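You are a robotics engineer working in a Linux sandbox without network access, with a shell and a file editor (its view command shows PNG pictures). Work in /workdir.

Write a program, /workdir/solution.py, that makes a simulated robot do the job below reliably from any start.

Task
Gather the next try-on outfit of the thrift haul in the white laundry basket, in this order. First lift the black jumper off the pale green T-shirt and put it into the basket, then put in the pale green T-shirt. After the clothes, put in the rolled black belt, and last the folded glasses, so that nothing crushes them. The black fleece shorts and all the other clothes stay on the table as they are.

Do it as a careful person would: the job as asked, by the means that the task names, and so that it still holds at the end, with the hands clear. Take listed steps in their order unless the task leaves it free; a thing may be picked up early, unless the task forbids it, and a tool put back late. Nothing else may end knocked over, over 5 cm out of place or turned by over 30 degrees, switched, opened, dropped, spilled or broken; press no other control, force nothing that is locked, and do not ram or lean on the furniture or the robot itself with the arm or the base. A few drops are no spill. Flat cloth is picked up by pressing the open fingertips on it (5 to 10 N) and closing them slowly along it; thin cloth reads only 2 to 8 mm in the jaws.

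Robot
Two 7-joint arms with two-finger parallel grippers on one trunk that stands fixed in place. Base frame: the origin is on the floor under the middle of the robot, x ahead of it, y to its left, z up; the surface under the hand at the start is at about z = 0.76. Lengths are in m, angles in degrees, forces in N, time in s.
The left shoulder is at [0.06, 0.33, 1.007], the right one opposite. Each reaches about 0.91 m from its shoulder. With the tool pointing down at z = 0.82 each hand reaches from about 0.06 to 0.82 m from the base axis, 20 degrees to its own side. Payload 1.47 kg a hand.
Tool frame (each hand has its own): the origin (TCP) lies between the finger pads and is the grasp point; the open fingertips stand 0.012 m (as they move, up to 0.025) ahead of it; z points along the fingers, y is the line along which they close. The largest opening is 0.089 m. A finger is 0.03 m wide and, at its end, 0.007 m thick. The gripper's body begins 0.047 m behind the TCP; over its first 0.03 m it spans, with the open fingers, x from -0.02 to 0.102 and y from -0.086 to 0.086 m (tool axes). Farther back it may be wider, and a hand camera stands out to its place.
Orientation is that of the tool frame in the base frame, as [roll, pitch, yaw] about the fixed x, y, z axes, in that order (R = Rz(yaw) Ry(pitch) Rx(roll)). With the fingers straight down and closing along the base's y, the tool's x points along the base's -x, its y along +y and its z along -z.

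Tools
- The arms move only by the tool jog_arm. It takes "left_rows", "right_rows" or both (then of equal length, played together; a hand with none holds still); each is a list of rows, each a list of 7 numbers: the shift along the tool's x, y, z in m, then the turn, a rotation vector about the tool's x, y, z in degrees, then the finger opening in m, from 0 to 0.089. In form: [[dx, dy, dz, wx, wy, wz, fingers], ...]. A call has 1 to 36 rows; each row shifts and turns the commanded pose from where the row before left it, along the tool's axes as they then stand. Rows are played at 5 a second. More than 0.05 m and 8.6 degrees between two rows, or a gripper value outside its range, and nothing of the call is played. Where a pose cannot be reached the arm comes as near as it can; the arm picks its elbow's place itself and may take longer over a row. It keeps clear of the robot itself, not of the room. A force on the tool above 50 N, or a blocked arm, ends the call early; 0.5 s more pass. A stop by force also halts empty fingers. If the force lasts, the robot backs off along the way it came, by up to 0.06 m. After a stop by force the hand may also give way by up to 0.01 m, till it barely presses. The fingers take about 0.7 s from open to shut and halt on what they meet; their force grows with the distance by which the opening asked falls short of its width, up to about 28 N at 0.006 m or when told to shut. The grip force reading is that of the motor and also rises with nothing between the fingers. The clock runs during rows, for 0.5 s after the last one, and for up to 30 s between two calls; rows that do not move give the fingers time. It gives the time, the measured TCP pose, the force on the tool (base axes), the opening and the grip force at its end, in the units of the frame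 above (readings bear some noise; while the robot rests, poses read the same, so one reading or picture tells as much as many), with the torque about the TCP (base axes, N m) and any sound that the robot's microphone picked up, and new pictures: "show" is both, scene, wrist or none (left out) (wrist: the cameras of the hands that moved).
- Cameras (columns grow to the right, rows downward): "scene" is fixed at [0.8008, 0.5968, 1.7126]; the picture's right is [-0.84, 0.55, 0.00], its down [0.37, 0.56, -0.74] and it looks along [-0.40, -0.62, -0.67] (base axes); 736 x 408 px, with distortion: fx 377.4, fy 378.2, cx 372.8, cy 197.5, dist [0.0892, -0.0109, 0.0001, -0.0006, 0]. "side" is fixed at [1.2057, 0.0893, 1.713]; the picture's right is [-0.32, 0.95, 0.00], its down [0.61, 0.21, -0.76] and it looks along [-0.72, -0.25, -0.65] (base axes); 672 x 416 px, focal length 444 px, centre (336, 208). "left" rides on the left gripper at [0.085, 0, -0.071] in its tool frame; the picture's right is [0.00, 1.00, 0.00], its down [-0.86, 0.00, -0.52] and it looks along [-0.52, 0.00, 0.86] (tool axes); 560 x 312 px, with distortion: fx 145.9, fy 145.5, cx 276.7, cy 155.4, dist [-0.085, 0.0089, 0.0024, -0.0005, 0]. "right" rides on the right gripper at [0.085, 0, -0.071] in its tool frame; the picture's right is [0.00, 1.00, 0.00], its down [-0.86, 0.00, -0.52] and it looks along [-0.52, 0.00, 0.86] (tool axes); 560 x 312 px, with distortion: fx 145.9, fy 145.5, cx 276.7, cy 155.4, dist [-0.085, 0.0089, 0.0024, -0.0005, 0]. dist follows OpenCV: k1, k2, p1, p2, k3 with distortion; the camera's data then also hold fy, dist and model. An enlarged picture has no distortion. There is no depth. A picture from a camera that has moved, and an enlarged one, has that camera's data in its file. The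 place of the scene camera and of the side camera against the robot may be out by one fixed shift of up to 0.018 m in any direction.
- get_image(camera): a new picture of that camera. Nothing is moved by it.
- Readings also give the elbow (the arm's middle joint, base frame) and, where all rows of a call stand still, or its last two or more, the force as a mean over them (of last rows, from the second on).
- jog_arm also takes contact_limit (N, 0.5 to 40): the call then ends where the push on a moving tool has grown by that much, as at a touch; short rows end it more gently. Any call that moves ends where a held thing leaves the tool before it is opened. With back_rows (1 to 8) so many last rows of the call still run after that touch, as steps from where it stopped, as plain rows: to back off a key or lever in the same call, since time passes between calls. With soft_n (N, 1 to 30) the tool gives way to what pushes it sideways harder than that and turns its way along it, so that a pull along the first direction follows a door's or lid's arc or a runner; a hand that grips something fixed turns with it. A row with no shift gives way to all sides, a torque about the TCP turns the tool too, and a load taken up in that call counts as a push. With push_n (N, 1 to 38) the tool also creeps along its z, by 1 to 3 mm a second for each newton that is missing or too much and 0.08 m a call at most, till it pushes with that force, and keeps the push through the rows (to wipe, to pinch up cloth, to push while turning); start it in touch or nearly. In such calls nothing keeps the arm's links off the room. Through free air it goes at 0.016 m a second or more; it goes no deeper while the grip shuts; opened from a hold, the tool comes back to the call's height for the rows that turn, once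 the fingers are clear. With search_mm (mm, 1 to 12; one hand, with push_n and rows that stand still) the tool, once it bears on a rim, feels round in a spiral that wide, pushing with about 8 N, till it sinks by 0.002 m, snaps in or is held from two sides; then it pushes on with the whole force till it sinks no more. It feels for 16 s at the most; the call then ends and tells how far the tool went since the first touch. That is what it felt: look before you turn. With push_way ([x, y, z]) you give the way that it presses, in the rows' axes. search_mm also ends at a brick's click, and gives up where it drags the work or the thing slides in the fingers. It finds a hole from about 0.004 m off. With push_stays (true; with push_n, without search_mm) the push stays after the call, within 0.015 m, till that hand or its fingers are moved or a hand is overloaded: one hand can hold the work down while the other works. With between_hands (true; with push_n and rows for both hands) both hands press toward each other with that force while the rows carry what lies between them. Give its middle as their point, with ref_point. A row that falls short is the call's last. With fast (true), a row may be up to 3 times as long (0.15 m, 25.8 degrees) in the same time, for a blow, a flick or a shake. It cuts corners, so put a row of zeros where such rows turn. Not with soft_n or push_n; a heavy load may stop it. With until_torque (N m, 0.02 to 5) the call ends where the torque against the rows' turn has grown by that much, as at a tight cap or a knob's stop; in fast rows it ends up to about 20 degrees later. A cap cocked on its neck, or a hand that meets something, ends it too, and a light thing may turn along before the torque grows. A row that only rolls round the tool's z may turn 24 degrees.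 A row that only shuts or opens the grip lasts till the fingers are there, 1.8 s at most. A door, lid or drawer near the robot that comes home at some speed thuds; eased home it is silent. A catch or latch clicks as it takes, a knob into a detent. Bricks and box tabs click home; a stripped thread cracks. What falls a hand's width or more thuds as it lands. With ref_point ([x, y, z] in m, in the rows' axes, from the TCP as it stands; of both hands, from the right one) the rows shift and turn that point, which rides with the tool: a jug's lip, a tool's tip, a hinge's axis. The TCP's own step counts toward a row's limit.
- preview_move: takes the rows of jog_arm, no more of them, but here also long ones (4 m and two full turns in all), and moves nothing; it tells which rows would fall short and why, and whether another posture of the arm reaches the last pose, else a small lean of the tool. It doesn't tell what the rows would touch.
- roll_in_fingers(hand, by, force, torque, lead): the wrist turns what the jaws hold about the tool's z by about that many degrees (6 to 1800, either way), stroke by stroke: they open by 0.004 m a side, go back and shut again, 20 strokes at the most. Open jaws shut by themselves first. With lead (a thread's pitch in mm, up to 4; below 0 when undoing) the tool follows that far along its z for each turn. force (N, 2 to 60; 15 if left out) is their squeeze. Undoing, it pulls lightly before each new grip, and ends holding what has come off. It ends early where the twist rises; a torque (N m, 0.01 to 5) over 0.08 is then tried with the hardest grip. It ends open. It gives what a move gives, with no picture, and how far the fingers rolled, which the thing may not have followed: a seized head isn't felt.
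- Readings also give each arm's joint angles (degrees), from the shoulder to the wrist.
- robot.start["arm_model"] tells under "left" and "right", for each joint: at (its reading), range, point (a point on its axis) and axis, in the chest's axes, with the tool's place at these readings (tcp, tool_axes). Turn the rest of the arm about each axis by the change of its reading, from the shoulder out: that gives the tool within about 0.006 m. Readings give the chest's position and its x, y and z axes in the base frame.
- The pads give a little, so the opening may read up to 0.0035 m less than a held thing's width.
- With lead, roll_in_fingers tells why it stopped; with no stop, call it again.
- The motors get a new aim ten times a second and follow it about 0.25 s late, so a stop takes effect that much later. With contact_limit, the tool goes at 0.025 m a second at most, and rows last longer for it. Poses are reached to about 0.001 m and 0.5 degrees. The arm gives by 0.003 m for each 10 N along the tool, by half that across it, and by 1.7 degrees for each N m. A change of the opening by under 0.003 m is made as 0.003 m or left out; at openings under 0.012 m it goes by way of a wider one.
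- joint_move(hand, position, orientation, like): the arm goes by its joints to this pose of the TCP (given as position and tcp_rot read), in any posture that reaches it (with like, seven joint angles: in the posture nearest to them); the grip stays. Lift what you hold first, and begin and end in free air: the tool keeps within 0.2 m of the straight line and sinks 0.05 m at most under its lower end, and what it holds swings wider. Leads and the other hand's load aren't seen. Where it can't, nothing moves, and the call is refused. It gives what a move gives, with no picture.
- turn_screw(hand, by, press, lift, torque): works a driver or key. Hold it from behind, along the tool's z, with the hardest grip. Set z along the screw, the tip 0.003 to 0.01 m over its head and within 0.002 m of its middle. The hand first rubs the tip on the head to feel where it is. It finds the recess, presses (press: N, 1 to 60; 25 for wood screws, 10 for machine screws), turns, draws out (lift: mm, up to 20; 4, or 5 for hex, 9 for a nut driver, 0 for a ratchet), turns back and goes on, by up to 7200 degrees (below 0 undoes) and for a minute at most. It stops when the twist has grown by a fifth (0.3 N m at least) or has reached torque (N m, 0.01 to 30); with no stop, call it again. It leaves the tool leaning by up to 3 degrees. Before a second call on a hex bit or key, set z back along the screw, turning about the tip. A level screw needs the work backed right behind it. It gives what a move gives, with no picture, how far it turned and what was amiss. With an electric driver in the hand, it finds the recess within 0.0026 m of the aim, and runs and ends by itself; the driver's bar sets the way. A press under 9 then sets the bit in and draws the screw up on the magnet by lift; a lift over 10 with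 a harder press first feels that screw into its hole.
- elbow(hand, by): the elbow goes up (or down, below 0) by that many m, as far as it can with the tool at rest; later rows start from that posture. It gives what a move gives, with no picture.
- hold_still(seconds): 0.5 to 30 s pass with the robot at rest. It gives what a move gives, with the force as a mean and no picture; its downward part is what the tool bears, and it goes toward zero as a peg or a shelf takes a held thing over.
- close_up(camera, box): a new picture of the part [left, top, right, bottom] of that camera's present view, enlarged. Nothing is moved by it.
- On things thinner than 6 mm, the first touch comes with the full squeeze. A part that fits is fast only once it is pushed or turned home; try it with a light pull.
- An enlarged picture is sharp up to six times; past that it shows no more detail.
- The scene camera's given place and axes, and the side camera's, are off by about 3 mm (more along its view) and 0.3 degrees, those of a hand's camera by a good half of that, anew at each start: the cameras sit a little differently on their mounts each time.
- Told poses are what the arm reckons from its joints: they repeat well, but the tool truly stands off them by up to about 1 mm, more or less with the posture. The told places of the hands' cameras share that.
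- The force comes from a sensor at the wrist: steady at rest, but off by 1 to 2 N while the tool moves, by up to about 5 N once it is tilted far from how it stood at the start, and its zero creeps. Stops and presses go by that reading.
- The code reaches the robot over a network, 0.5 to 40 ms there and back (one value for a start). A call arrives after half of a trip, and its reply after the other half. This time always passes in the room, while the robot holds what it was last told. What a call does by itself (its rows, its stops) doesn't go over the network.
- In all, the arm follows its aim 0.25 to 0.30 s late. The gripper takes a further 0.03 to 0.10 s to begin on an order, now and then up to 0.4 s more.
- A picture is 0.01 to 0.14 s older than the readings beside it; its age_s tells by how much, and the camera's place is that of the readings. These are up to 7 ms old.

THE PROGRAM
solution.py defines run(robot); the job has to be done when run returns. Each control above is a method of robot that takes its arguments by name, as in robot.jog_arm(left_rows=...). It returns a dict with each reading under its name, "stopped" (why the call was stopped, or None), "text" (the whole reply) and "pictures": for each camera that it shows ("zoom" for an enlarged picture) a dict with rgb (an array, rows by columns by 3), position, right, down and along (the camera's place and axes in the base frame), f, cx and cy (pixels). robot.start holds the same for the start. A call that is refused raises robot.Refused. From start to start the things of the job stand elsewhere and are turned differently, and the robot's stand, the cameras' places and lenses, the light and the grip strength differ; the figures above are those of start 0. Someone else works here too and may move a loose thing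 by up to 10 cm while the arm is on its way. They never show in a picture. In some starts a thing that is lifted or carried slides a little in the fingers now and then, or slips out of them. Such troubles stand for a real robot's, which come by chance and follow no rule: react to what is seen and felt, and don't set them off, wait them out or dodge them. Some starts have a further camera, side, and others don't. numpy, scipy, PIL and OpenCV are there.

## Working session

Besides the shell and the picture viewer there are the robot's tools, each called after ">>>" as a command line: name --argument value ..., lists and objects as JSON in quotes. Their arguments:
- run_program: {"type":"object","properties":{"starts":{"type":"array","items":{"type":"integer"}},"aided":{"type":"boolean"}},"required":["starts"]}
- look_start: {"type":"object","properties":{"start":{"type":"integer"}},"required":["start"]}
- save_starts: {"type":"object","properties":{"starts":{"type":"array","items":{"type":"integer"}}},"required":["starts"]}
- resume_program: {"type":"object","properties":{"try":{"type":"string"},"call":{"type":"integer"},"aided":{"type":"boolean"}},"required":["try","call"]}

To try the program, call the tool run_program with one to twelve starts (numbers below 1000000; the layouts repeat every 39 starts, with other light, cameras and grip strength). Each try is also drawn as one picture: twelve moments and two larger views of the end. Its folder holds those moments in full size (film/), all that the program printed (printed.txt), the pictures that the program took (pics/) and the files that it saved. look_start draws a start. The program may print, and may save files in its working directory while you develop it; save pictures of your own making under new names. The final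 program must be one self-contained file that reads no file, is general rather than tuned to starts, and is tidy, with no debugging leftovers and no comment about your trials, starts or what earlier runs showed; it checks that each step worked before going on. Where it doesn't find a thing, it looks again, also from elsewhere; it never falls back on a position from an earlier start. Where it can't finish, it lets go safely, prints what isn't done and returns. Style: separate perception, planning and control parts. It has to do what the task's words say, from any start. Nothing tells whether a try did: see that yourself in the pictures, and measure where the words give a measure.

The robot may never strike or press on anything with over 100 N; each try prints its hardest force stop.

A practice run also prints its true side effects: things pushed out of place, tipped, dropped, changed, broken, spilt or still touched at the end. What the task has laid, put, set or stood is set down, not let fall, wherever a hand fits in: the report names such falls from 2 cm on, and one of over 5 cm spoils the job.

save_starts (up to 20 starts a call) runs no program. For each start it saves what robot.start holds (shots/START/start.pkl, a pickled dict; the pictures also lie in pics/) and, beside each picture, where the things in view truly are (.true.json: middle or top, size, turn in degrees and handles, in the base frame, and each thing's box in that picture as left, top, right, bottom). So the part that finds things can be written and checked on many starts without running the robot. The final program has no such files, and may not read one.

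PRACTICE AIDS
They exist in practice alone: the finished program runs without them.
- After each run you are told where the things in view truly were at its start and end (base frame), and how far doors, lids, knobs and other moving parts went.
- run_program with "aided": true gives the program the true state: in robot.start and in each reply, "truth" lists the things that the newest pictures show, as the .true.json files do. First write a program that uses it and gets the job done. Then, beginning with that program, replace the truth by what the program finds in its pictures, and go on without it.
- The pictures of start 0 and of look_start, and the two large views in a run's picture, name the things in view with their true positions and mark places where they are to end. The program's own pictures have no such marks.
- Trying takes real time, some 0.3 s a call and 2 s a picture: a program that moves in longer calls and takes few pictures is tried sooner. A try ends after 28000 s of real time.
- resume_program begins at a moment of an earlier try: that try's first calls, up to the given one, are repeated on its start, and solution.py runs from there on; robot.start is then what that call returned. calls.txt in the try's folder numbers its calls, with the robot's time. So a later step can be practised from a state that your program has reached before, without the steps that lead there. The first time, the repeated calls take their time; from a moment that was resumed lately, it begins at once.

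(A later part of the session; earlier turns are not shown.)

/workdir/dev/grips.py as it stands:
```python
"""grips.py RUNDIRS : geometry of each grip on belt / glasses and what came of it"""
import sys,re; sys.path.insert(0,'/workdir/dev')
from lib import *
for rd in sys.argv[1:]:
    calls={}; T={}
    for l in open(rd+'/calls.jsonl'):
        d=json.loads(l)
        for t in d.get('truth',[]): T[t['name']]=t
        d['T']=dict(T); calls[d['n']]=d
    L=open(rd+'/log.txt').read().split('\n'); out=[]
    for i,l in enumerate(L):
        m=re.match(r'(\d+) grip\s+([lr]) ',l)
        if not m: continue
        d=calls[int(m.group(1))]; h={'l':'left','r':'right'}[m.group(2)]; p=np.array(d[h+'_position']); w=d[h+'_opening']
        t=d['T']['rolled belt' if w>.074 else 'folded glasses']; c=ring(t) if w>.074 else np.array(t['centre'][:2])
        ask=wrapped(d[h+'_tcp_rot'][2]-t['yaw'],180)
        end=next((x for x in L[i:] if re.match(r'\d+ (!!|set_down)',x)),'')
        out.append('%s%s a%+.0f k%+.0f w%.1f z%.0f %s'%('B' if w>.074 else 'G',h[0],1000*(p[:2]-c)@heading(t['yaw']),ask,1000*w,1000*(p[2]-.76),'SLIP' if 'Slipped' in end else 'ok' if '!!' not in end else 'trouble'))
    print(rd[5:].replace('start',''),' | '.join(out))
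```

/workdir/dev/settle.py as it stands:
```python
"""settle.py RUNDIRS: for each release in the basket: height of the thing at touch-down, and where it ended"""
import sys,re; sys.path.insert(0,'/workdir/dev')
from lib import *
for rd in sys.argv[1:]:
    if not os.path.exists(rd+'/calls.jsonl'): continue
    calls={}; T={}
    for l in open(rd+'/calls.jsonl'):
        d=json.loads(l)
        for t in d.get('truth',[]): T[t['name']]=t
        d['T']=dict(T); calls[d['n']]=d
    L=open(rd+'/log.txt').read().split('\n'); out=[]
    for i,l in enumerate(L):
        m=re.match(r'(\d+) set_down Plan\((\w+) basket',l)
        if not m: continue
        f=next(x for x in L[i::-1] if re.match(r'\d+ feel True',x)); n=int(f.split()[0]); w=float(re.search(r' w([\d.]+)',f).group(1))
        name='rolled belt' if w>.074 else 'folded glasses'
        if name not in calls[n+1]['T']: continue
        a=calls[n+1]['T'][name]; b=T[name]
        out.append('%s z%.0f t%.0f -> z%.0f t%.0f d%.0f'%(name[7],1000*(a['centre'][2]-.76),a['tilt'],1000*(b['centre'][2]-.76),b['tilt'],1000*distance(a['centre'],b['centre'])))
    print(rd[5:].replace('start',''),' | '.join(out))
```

>>> run_program --starts '[2,3,6,8,13,14,16,21,22,26,36,38]' --aided true

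```text
start 2: the program ran to its end; ended at 250 s after 152 calls; force stops 0; side effects: none; picture: runs/019_start2/film.png
truly, at the start (base frame, m): black jumper middle [0.757, 0.122, 0.787], its own corners (two of the hem, then the upper outer ends) [[0.77, 0.183, 0.787], [0.751, 0.198, 0.788], [0.575, 0.215, 0.775], [0.967, 0.195, 0.767]], the middle of its top edge [0.776, 0.229, 0.789], 37% lying open; laundry basket middle [0.65, -0.398, 0.895], turned 89.0 degrees; pale green T-shirt middle [0.709, 0.18, 0.769], its own corners (two of the hem, then the upper outer ends) [[0.862, 0.118, 0.762], [0.866, 0.122, 0.763], [0.808, 0.113, 0.764], [0.805, 0.11, 0.766]], the middle of its top edge [0.825, 0.322, 0.781], 33% lying open; rolled belt middle [0.437, 0.04, 0.779], turned -158.0 degrees; folded glasses middle [0.436, 0.339, 0.781], turned 129.0 degrees
truly, at the end (base frame, m): black jumper middle [0.605, -0.508, 0.807], its own corners (two of the hem, then the upper outer ends) [[0.618, -0.561, 0.766], [0.669, -0.486, 0.778], [0.638, -0.437, 0.788], [0.638, -0.607, 0.8]], the middle of its top edge [0.749, -0.517, 0.771], 19% lying open; laundry basket middle [0.65, -0.398, 0.895], turned 89.0 degrees; pale green T-shirt middle [0.662, -0.405, 0.829], its own corners (two of the hem, then the upper outer ends) [[0.535, -0.386, 0.805], [0.526, -0.385, 0.845], [0.614, -0.463, 0.9], [0.719, -0.528, 0.817]], the middle of its top edge [0.729, -0.501, 0.794], 21% lying open; rolled belt middle [0.692, -0.268, 0.783], turned 63.0 degrees; folded glasses middle [0.632, -0.229, 0.786], turned 32.0 degrees
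All four things are in the basket.

start 3: the program ran to its end; ended at 399 s after 244 calls; force stops 0; side effects: none; picture: runs/019_start3/film.png
truly, at the start (base frame, m): black jumper middle [0.657, 0.122, 0.787], its own corners (two of the hem, then the upper outer ends) [[0.67, 0.183, 0.787], [0.651, 0.198, 0.788], [0.475, 0.215, 0.775], [0.867, 0.196, 0.767]], the middle of its top edge [0.676, 0.229, 0.789], 37% lying open; laundry basket middle [0.494, -0.391, 0.895], turned -11.0 degrees; pale green T-shirt middle [0.609, 0.18, 0.769], its own corners (two of the hem, then the upper outer ends) [[0.762, 0.118, 0.762], [0.766, 0.123, 0.763], [0.708, 0.113, 0.764], [0.705, 0.111, 0.766]], the middle of its top edge [0.725, 0.322, 0.781], 33% lying open; rolled belt middle [0.36, -0.021, 0.779], turned -106.0 degrees; folded glasses middle [0.485, 0.394, 0.781], turned -53.0 degrees
truly, at the end (base frame, m): black jumper middle [0.383, -0.396, 0.805], its own corners (two of the hem, then the upper outer ends) [[0.347, -0.474, 0.771], [0.422, -0.337, 0.775], [0.362, -0.262, 0.766], [0.428, -0.362, 0.786]], the middle of its top edge [0.491, -0.353, 0.767], 20% lying open; laundry basket middle [0.494, -0.391, 0.895], turned -11.0 degrees; pale green T-shirt middle [0.433, -0.337, 0.843], its own corners (two of the hem, then the upper outer ends) [[0.304, -0.295, 0.814], [0.461, -0.276, 0.792], [0.524, -0.405, 0.786], [0.426, -0.401, 0.864]], the middle of its top edge [0.573, -0.344, 0.81], 25% lying open; rolled belt middle [0.571, -0.464, 0.783], turned -152.0 degrees; folded glasses middle [0.641, -0.383, 0.785], turned -66.0 degrees
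All four things are in the basket.

start 6: the program ran to its end; ended at 339 s after 215 calls; force stops 0; side effects: none; picture: runs/019_start6/film.png
truly, at the start (base frame, m): black jumper middle [0.607, 0.072, 0.787], its own corners (two of the hem, then the upper outer ends) [[0.62, 0.133, 0.787], [0.601, 0.148, 0.788], [0.425, 0.165, 0.775], [0.817, 0.145, 0.767]], the middle of its top edge [0.626, 0.179, 0.789], 37% lying open; laundry basket middle [0.394, -0.392, 0.895], turned -99.0 degrees; pale green T-shirt middle [0.559, 0.13, 0.769], its own corners (two of the hem, then the upper outer ends) [[0.712, 0.068, 0.762], [0.716, 0.072, 0.763], [0.658, 0.063, 0.764], [0.655, 0.06, 0.766]], the middle of its top edge [0.675, 0.272, 0.781], 33% lying open; rolled belt middle [0.283, 0.036, 0.779], turned 142.0 degrees; folded glasses middle [0.396, 0.345, 0.781], turned 96.0 degrees
truly, at the end (base frame, m): black jumper middle [0.412, -0.328, 0.808], its own corners (two of the hem, then the upper outer ends) [[0.407, -0.281, 0.799], [0.402, -0.293, 0.809], [0.293, -0.258, 0.788], [0.436, -0.238, 0.775]], the middle of its top edge [0.408, -0.273, 0.802], 20% lying open; laundry basket middle [0.394, -0.392, 0.895], turned -99.0 degrees; pale green T-shirt middle [0.392, -0.251, 0.848], its own corners (two of the hem, then the upper outer ends) [[0.28, -0.268, 0.832], [0.464, -0.218, 0.804], [0.48, -0.223, 0.839], [0.408, -0.32, 0.864]], the middle of its top edge [0.502, -0.298, 0.867], 21% lying open; rolled belt middle [0.416, -0.492, 0.783], turned -80.0 degrees; folded glasses middle [0.351, -0.547, 0.786], turned 130.0 degrees
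All four things are in the basket.

start 8: the program ran to its end; ended at 269 s after 158 calls; force stops 0; side effects: none; picture: runs/019_start8/film.png
truly, at the start (base frame, m): black jumper middle [0.657, 0.122, 0.787], its own corners (two of the hem, then the upper outer ends) [[0.67, 0.183, 0.787], [0.651, 0.198, 0.788], [0.475, 0.215, 0.775], [0.867, 0.196, 0.767]], the middle of its top edge [0.676, 0.229, 0.789], 37% lying open; laundry basket middle [0.648, -0.363, 0.895], turned 135.0 degrees; pale green T-shirt middle [0.609, 0.18, 0.769], its own corners (two of the hem, then the upper outer ends) [[0.762, 0.118, 0.762], [0.766, 0.123, 0.763], [0.708, 0.113, 0.764], [0.705, 0.111, 0.766]], the middle of its top edge [0.725, 0.322, 0.781], 33% lying open; rolled belt middle [0.329, 0.121, 0.779], turned -167.0 degrees; folded glasses middle [0.308, 0.372, 0.781], turned -155.0 degrees
truly, at the end (base frame, m): black jumper middle [0.694, -0.43, 0.792], its own corners (two of the hem, then the upper outer ends) [[0.742, -0.555, 0.772], [0.691, -0.364, 0.769], [0.605, -0.302, 0.766], [0.827, -0.358, 0.775]], the middle of its top edge [0.705, -0.316, 0.772], 26% lying open; laundry basket middle [0.648, -0.363, 0.895], turned 135.0 degrees; pale green T-shirt middle [0.687, -0.372, 0.858], its own corners (two of the hem, then the upper outer ends) [[0.56, -0.369, 0.834], [0.685, -0.455, 0.835], [0.666, -0.419, 0.841], [0.711, -0.507, 0.844]], the middle of its top edge [0.807, -0.465, 0.848], 24% lying open; rolled belt middle [0.597, -0.239, 0.783], turned 88.0 degrees; folded glasses middle [0.52, -0.262, 0.786], turned 86.0 degrees
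All four things are in the basket.

start 13: the program ran to its end; ended at 254 s after 151 calls; force stops 0; side effects: none; picture: runs/019_start13/film.png
truly, at the start (base frame, m): black jumper middle [0.607, 0.222, 0.787], its own corners (two of the hem, then the upper outer ends) [[0.62, 0.283, 0.787], [0.601, 0.298, 0.788], [0.425, 0.315, 0.775], [0.817, 0.295, 0.767]], the middle of its top edge [0.626, 0.329, 0.789], 37% lying open; laundry basket middle [0.369, -0.242, 0.895], turned -86.0 degrees; pale green T-shirt middle [0.559, 0.28, 0.769], its own corners (two of the hem, then the upper outer ends) [[0.712, 0.218, 0.762], [0.716, 0.222, 0.763], [0.658, 0.213, 0.764], [0.655, 0.21, 0.766]], the middle of its top edge [0.675, 0.422, 0.781], 33% lying open; rolled belt middle [0.243, 0.142, 0.779], turned 96.0 degrees; folded glasses middle [0.343, 0.454, 0.781], turned -12.0 degrees
truly, at the end (base frame, m): black jumper middle [0.358, -0.159, 0.797], its own corners (two of the hem, then the upper outer ends) [[0.407, -0.11, 0.777], [0.395, -0.09, 0.775], [0.376, -0.035, 0.771], [0.479, -0.175, 0.766]], the middle of its top edge [0.435, -0.073, 0.767], 23% lying open; laundry basket middle [0.369, -0.242, 0.895], turned -86.0 degrees; pale green T-shirt middle [0.416, -0.129, 0.848], its own corners (two of the hem, then the upper outer ends) [[0.329, -0.05, 0.834], [0.419, -0.072, 0.771], [0.483, -0.255, 0.827], [0.305, -0.18, 0.861]], the middle of its top edge [0.461, -0.22, 0.886], 26% lying open; rolled belt middle [0.336, -0.34, 0.783], turned 17.0 degrees; folded glasses middle [0.42, -0.332, 0.804], turned -176.0 degrees
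All four things are in the basket.

start 14: the program ran to its end; ended at 268 s after 156 calls; force stops 0; side effects: none; picture: runs/019_start14/film.png
truly, at the start (base frame, m): black jumper middle [0.607, 0.172, 0.787], its own corners (two of the hem, then the upper outer ends) [[0.62, 0.233, 0.787], [0.601, 0.248, 0.788], [0.425, 0.265, 0.775], [0.817, 0.246, 0.767]], the middle of its top edge [0.626, 0.279, 0.789], 37% lying open; laundry basket middle [0.516, -0.313, 0.895], turned -170.0 degrees; pale green T-shirt middle [0.559, 0.23, 0.769], its own corners (two of the hem, then the upper outer ends) [[0.712, 0.168, 0.762], [0.716, 0.173, 0.763], [0.658, 0.163, 0.764], [0.655, 0.161, 0.766]], the middle of its top edge [0.675, 0.372, 0.781], 33% lying open; rolled belt middle [0.259, 0.106, 0.779], turned 113.0 degrees; folded glasses middle [0.308, 0.444, 0.781], turned 91.0 degrees
truly, at the end (base frame, m): black jumper middle [0.405, -0.333, 0.807], its own corners (two of the hem, then the upper outer ends) [[0.429, -0.311, 0.801], [0.426, -0.306, 0.801], [0.432, -0.181, 0.828], [0.484, -0.318, 0.785]], the middle of its top edge [0.46, -0.281, 0.798], 20% lying open; laundry basket middle [0.516, -0.313, 0.895], turned -170.0 degrees; pale green T-shirt middle [0.424, -0.303, 0.873], its own corners (two of the hem, then the upper outer ends) [[0.429, -0.302, 0.843], [0.431, -0.332, 0.848], [0.519, -0.278, 0.885], [0.359, -0.348, 0.86]], the middle of its top edge [0.438, -0.407, 0.872], 20% lying open; rolled belt middle [0.582, -0.259, 0.783], turned 54.0 degrees; folded glasses middle [0.661, -0.32, 0.785], turned -119.0 degrees
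All four things are in the basket.

start 16: the program ran to its end; ended at 356 s after 210 calls; force stops 0; side effects: none; picture: runs/019_start16/film.png
truly, at the start (base frame, m): black jumper middle [0.607, 0.122, 0.787], its own corners (two of the hem, then the upper outer ends) [[0.62, 0.183, 0.787], [0.601, 0.198, 0.788], [0.425, 0.215, 0.775], [0.817, 0.195, 0.767]], the middle of its top edge [0.626, 0.229, 0.789], 37% lying open; laundry basket middle [0.378, -0.413, 0.895], turned -83.0 degrees; pale green T-shirt middle [0.559, 0.18, 0.769], its own corners (two of the hem, then the upper outer ends) [[0.712, 0.118, 0.762], [0.716, 0.122, 0.763], [0.658, 0.113, 0.764], [0.655, 0.11, 0.766]], the middle of its top edge [0.675, 0.322, 0.781], 33% lying open; rolled belt middle [0.279, -0.009, 0.779], turned 46.0 degrees; folded glasses middle [0.278, 0.266, 0.781], turned -92.0 degrees
truly, at the end (base frame, m): black jumper middle [0.372, -0.453, 0.794], its own corners (two of the hem, then the upper outer ends) [[0.359, -0.554, 0.77], [0.273, -0.483, 0.772], [0.416, -0.304, 0.784], [0.467, -0.49, 0.82]], the middle of its top edge [0.396, -0.431, 0.838], 25% lying open; laundry basket middle [0.378, -0.413, 0.895], turned -83.0 degrees; pale green T-shirt middle [0.417, -0.426, 0.855], its own corners (two of the hem, then the upper outer ends) [[0.243, -0.419, 0.81], [0.443, -0.38, 0.809], [0.395, -0.48, 0.857], [0.393, -0.468, 0.865]], the middle of its top edge [0.532, -0.494, 0.838], 22% lying open; rolled belt middle [0.409, -0.236, 0.784], turned 48.0 degrees; folded glasses middle [0.367, -0.287, 0.821], turned 179.0 degrees
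All four things are in the basket.

start 21: the program ran to its end; ended at 247 s after 149 calls; force stops 0; side effects: none; picture: runs/019_start21/film.png
truly, at the start (base frame, m): black jumper middle [0.607, 0.222, 0.787], its own corners (two of the hem, then the upper outer ends) [[0.62, 0.283, 0.787], [0.601, 0.298, 0.788], [0.425, 0.315, 0.775], [0.817, 0.295, 0.767]], the middle of its top edge [0.626, 0.329, 0.789], 37% lying open; laundry basket middle [0.388, -0.265, 0.895], turned 92.0 degrees; pale green T-shirt middle [0.559, 0.28, 0.769], its own corners (two of the hem, then the upper outer ends) [[0.712, 0.218, 0.762], [0.716, 0.222, 0.763], [0.658, 0.213, 0.764], [0.655, 0.21, 0.766]], the middle of its top edge [0.675, 0.422, 0.781], 33% lying open; rolled belt middle [0.247, 0.323, 0.779], turned 177.0 degrees; folded glasses middle [0.312, 0.456, 0.781], turned 119.0 degrees
truly, at the end (base frame, m): black jumper middle [0.374, -0.194, 0.804], its own corners (two of the hem, then the upper outer ends) [[0.386, -0.284, 0.767], [0.416, -0.177, 0.828], [0.391, -0.088, 0.766], [0.484, -0.312, 0.766]], the middle of its top edge [0.456, -0.159, 0.78], 21% lying open; laundry basket middle [0.388, -0.265, 0.895], turned 92.0 degrees; pale green T-shirt middle [0.367, -0.117, 0.868], its own corners (two of the hem, then the upper outer ends) [[0.397, -0.094, 0.837], [0.341, -0.109, 0.85], [0.336, -0.2, 0.873], [0.327, -0.241, 0.88]], the middle of its top edge [0.457, -0.259, 0.856], 24% lying open; rolled belt middle [0.44, -0.354, 0.783], turned 36.0 degrees; folded glasses middle [0.334, -0.347, 0.787], turned 124.0 degrees
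All four things are in the basket.

start 22: the program ran to its end; ended at 310 s after 190 calls; force stops 0; side effects: none; picture: runs/019_start22/film.png
truly, at the start (base frame, m): black jumper middle [0.657, 0.172, 0.787], its own corners (two of the hem, then the upper outer ends) [[0.67, 0.233, 0.787], [0.651, 0.248, 0.788], [0.475, 0.265, 0.775], [0.867, 0.246, 0.767]], the middle of its top edge [0.676, 0.279, 0.789], 37% lying open; laundry basket middle [0.425, -0.425, 0.895], turned -99.0 degrees; pale green T-shirt middle [0.609, 0.23, 0.769], its own corners (two of the hem, then the upper outer ends) [[0.762, 0.168, 0.762], [0.766, 0.173, 0.763], [0.708, 0.163, 0.764], [0.705, 0.161, 0.766]], the middle of its top edge [0.725, 0.372, 0.781], 33% lying open; rolled belt middle [0.395, -0.019, 0.779], turned -88.0 degrees; folded glasses middle [0.468, 0.428, 0.781], turned 10.0 degrees
truly, at the end (base frame, m): black jumper middle [0.436, -0.335, 0.805], its own corners (two of the hem, then the upper outer ends) [[0.478, -0.315, 0.824], [0.451, -0.312, 0.827], [0.419, -0.205, 0.79], [0.532, -0.337, 0.766]], the middle of its top edge [0.497, -0.298, 0.825], 19% lying open; laundry basket middle [0.425, -0.425, 0.895], turned -99.0 degrees; pale green T-shirt middle [0.48, -0.273, 0.86], its own corners (two of the hem, then the upper outer ends) [[0.406, -0.322, 0.864], [0.465, -0.272, 0.775], [0.431, -0.349, 0.877], [0.445, -0.301, 0.888]], the middle of its top edge [0.517, -0.33, 0.878], 18% lying open; rolled belt middle [0.458, -0.5, 0.783], turned -80.0 degrees; folded glasses middle [0.412, -0.556, 0.785], turned -53.0 degrees
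All four things are in the basket.

start 26: the program ran to its end; ended at 355 s after 223 calls; force stops 0; side effects: none; picture: runs/019_start26/film.png
truly, at the start (base frame, m): black jumper middle [0.757, 0.022, 0.787], its own corners (two of the hem, then the upper outer ends) [[0.77, 0.083, 0.787], [0.751, 0.099, 0.788], [0.575, 0.115, 0.775], [0.967, 0.096, 0.767]], the middle of its top edge [0.776, 0.129, 0.789], 37% lying open; laundry basket middle [0.632, -0.579, 0.895], turned -98.0 degrees; pale green T-shirt middle [0.709, 0.081, 0.769], its own corners (two of the hem, then the upper outer ends) [[0.862, 0.018, 0.762], [0.866, 0.023, 0.763], [0.808, 0.013, 0.764], [0.805, 0.011, 0.766]], the middle of its top edge [0.825, 0.222, 0.781], 33% lying open; rolled belt middle [0.418, -0.054, 0.779], turned -4.0 degrees; folded glasses middle [0.412, 0.174, 0.781], turned 44.0 degrees
truly, at the end (base frame, m): black jumper middle [0.627, -0.683, 0.8], its own corners (two of the hem, then the upper outer ends) [[0.572, -0.725, 0.771], [0.54, -0.625, 0.771], [0.642, -0.544, 0.782], [0.746, -0.729, 0.825]], the middle of its top edge [0.727, -0.613, 0.84], 21% lying open; laundry basket middle [0.632, -0.579, 0.895], turned -98.0 degrees; pale green T-shirt middle [0.647, -0.647, 0.871], its own corners (two of the hem, then the upper outer ends) [[0.542, -0.583, 0.785], [0.74, -0.656, 0.861], [0.755, -0.743, 0.833], [0.61, -0.704, 0.855]], the middle of its top edge [0.71, -0.712, 0.918], 24% lying open; rolled belt middle [0.708, -0.496, 0.783], turned 44.0 degrees; folded glasses middle [0.674, -0.422, 0.785], turned 24.0 degrees
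All four things are in the basket.

start 36: the program ran to its end; ended at 270 s after 157 calls; force stops 0; side effects: none; picture: runs/019_start36/film.png
truly, at the start (base frame, m): black jumper middle [0.607, 0.172, 0.787], its own corners (two of the hem, then the upper outer ends) [[0.62, 0.233, 0.787], [0.601, 0.248, 0.788], [0.425, 0.265, 0.775], [0.817, 0.245, 0.767]], the middle of its top edge [0.626, 0.279, 0.789], 37% lying open; laundry basket middle [0.541, -0.302, 0.895], turned 176.0 degrees; pale green T-shirt middle [0.559, 0.23, 0.769], its own corners (two of the hem, then the upper outer ends) [[0.712, 0.168, 0.762], [0.716, 0.172, 0.763], [0.658, 0.163, 0.764], [0.655, 0.16, 0.766]], the middle of its top edge [0.675, 0.372, 0.781], 33% lying open; rolled belt middle [0.252, 0.12, 0.779], turned -14.0 degrees; folded glasses middle [0.281, 0.424, 0.781], turned -64.0 degrees
truly, at the end (base frame, m): black jumper middle [0.459, -0.318, 0.798], its own corners (two of the hem, then the upper outer ends) [[0.496, -0.301, 0.772], [0.501, -0.29, 0.78], [0.466, -0.183, 0.766], [0.616, -0.319, 0.766]], the middle of its top edge [0.519, -0.271, 0.777], 23% lying open; laundry basket middle [0.541, -0.302, 0.895], turned 176.0 degrees; pale green T-shirt middle [0.451, -0.296, 0.87], its own corners (two of the hem, then the upper outer ends) [[0.479, -0.271, 0.803], [0.436, -0.316, 0.833], [0.498, -0.2, 0.845], [0.393, -0.343, 0.894]], the middle of its top edge [0.524, -0.335, 0.874], 20% lying open; rolled belt middle [0.637, -0.261, 0.784], turned 26.0 degrees; folded glasses middle [0.681, -0.338, 0.785], turned -121.0 degrees
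All four things are in the basket.

start 38: the program ran to its end; ended at 320 s after 202 calls; force stops 0; side effects: none; picture: runs/019_start38/film.png
truly, at the start (base frame, m): black jumper middle [0.807, 0.072, 0.787], its own corners (two of the hem, then the upper outer ends) [[0.82, 0.134, 0.787], [0.801, 0.149, 0.788], [0.625, 0.165, 0.775], [1.017, 0.146, 0.767]], the middle of its top edge [0.826, 0.179, 0.789], 37% lying open; laundry basket middle [0.736, -0.414, 0.895], turned -3.0 degrees; pale green T-shirt middle [0.759, 0.131, 0.769], its own corners (two of the hem, then the upper outer ends) [[0.912, 0.068, 0.762], [0.916, 0.073, 0.763], [0.858, 0.063, 0.764], [0.855, 0.061, 0.766]], the middle of its top edge [0.875, 0.272, 0.781], 33% lying open; rolled belt middle [0.472, -0.011, 0.779], turned -176.0 degrees; folded glasses middle [0.488, 0.306, 0.781], turned -54.0 degrees
truly, at the end (base frame, m): black jumper middle [0.772, -0.423, 0.798], its own corners (two of the hem, then the upper outer ends) [[0.726, -0.418, 0.767], [0.642, -0.453, 0.772], [0.728, -0.331, 0.817], [0.932, -0.489, 0.787]], the middle of its top edge [0.864, -0.4, 0.832], 22% lying open; laundry basket middle [0.736, -0.414, 0.895], turned -3.0 degrees; pale green T-shirt middle [0.817, -0.371, 0.852], its own corners (two of the hem, then the upper outer ends) [[0.666, -0.375, 0.799], [0.812, -0.33, 0.765], [0.935, -0.472, 0.794], [0.854, -0.45, 0.879]], the middle of its top edge [0.946, -0.37, 0.824], 27% lying open; rolled belt middle [0.602, -0.319, 0.783], turned 143.0 degrees; folded glasses middle [0.602, -0.464, 0.786], turned 121.0 degrees
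All four things are in the basket.
```

```bash
cd /workdir; cp -r src out/src_v019; python dev/settle.py runs/019_*; python dev/grips.py runs/019_* | cut -c1-220; python dev/gaps.py runs/019_* | cut -c1-130 | grep -B1 gap; grep -H '!!' runs/019_*/log.txt | cut -c6-130; python dev/heaps.py runs/019_*
```

```text
019_13 b z40 t4 -> z23 t1 d31 | g z71 t27 -> z44 t17 d21
019_14 b z23 t0 -> z23 t1 d1 | g z30 t20 -> z25 t0 d9
019_16 b z37 t1 -> z24 t3 d20 | g z69 t11 -> z61 t6 d2
019_2 b z25 t2 -> z23 t1 d4 | g z66 t16 -> z26 t71 d32
019_21 b z23 t1 -> z23 t1 d0 | g z63 t18 -> z27 t75 d24
019_22 b z23 t1 -> z23 t1 d10 | g z30 t18 -> z25 t0 d9
019_26 b z23 t1 -> z23 t1 d0 | g z66 t19 -> z25 t0 d26
019_3 b z23 t1 -> z23 t1 d2 | g z31 t18 -> z25 t0 d11
019_36 b z27 t2 -> z24 t4 d8 | g z28 t13 -> z25 t0 d6
019_38 b z63 t1 -> z23 t1 d43 | g z42 t8 -> z26 t71 d34
019_6 b z23 t1 -> z23 t1 d1 | g z63 t6 -> z26 t71 d33
019_8 b z23 t1 -> z23 t1 d1 | g z66 t19 -> z26 t71 d36
019_13 Bl a-7 k-2 w85.9 z21 ok | Gl a-2 k+0 w45.9 z29 ok
019_14 Br a-1 k-2 w86.4 z20 ok | Gl a-3 k+0 w46.2 z30 ok | Gr a+5 k+0 w46.2 z30 ok
019_16 Bl a-1 k+1 w85.7 z21 ok | Br a-5 k+0 w85.7 z21 ok | Gr a+4 k+0 w46.4 z30 ok
019_2 Br a-3 k-0 w85.7 z22 ok | Gr a-6 k+0 w45.1 z31 ok
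019_21 Br a-4 k-2 w86.4 z21 ok | Gl a+6 k+0 w47.2 z30 ok
019_22 Bl a-6 k+1 w85.5 z21 ok | Br a-3 k-1 w85.9 z21 ok | Gl a+2 k+0 w44.8 z31 ok | Gr a-2 k+0 w44.5 z32 ok
019_26 Br a-3 k+0 w85.5 z22 SLIP | Br a-0 k+0 w85.5 z21 SLIP | Br a-4 k-0 w85.5 z22 ok | Gr a-7 k-0 w45.2 z32 ok
019_3 Br a-4 k-0 w86.1 z22 SLIP | Bl a-1 k-0 w85.7 z21 ok | Br a-3 k-2 w86.7 z21 ok | Gl a-4 k-1 w46.0 z30 ok | Gr a-3 k+0 w45.6 z30 ok
019_36 Br a-4 k-2 w86.4 z21 ok | Gl a-1 k+0 w45.6 z30 ok | Gr a+5 k-0 w45.6 z30 ok
019_38 Bl a-5 k-0 w85.5 z22 ok | Br a-3 k+1 w85.5 z21 ok | Gl a-2 k-0 w46.4 z30 ok | Gr a-3 k+0 w46.8 z29 ok
019_6 Bl a-4 k+2 w85.8 z21 ok | Br a-3 k-1 w85.8 z21 ok | Gl a+0 k-0 w46.2 z30 ok | Gr a+4 k+0 w45.9 z30 ok
019_8 Br a-5 k-2 w85.8 z21 ok | Gl a+3 k-0 w40.0 z28 ok | Gr a+3 k-0 w45.9 z30 ok
019_start16/log.txt:17 !! lay_in_basket Slipped the right hand is empty
019_start16/log.txt:96 !! home_in Moved the rolled belt lies otherwise than planned
019_start2/log.txt:119 !! home_in Moved the folded glasses lies otherwise than planned
019_start21/log.txt:118 !! home_in Moved the folded glasses lies otherwise than planned
019_start26/log.txt:88 !! set_down Slipped the right hand is empty
019_start26/log.txt:103 !! home_in Moved the rolled belt lies otherwise than planned
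019_start26/log.txt:148 !! set_down Slipped the right hand is empty
019_start3/log.txt:16 !! lay_in_basket Slipped the right hand is empty
019_start3/log.txt:108 !! set_down Slipped the right hand is empty
019_start3/log.txt:189 !! home_in Moved the folded glasses lies otherwise than planned
019_start38/log.txt:76 !! home_in Moved the rolled belt is not under the hand
019_start6/log.txt:78 !! home_in Moved the rolled belt lies otherwise than planned
```

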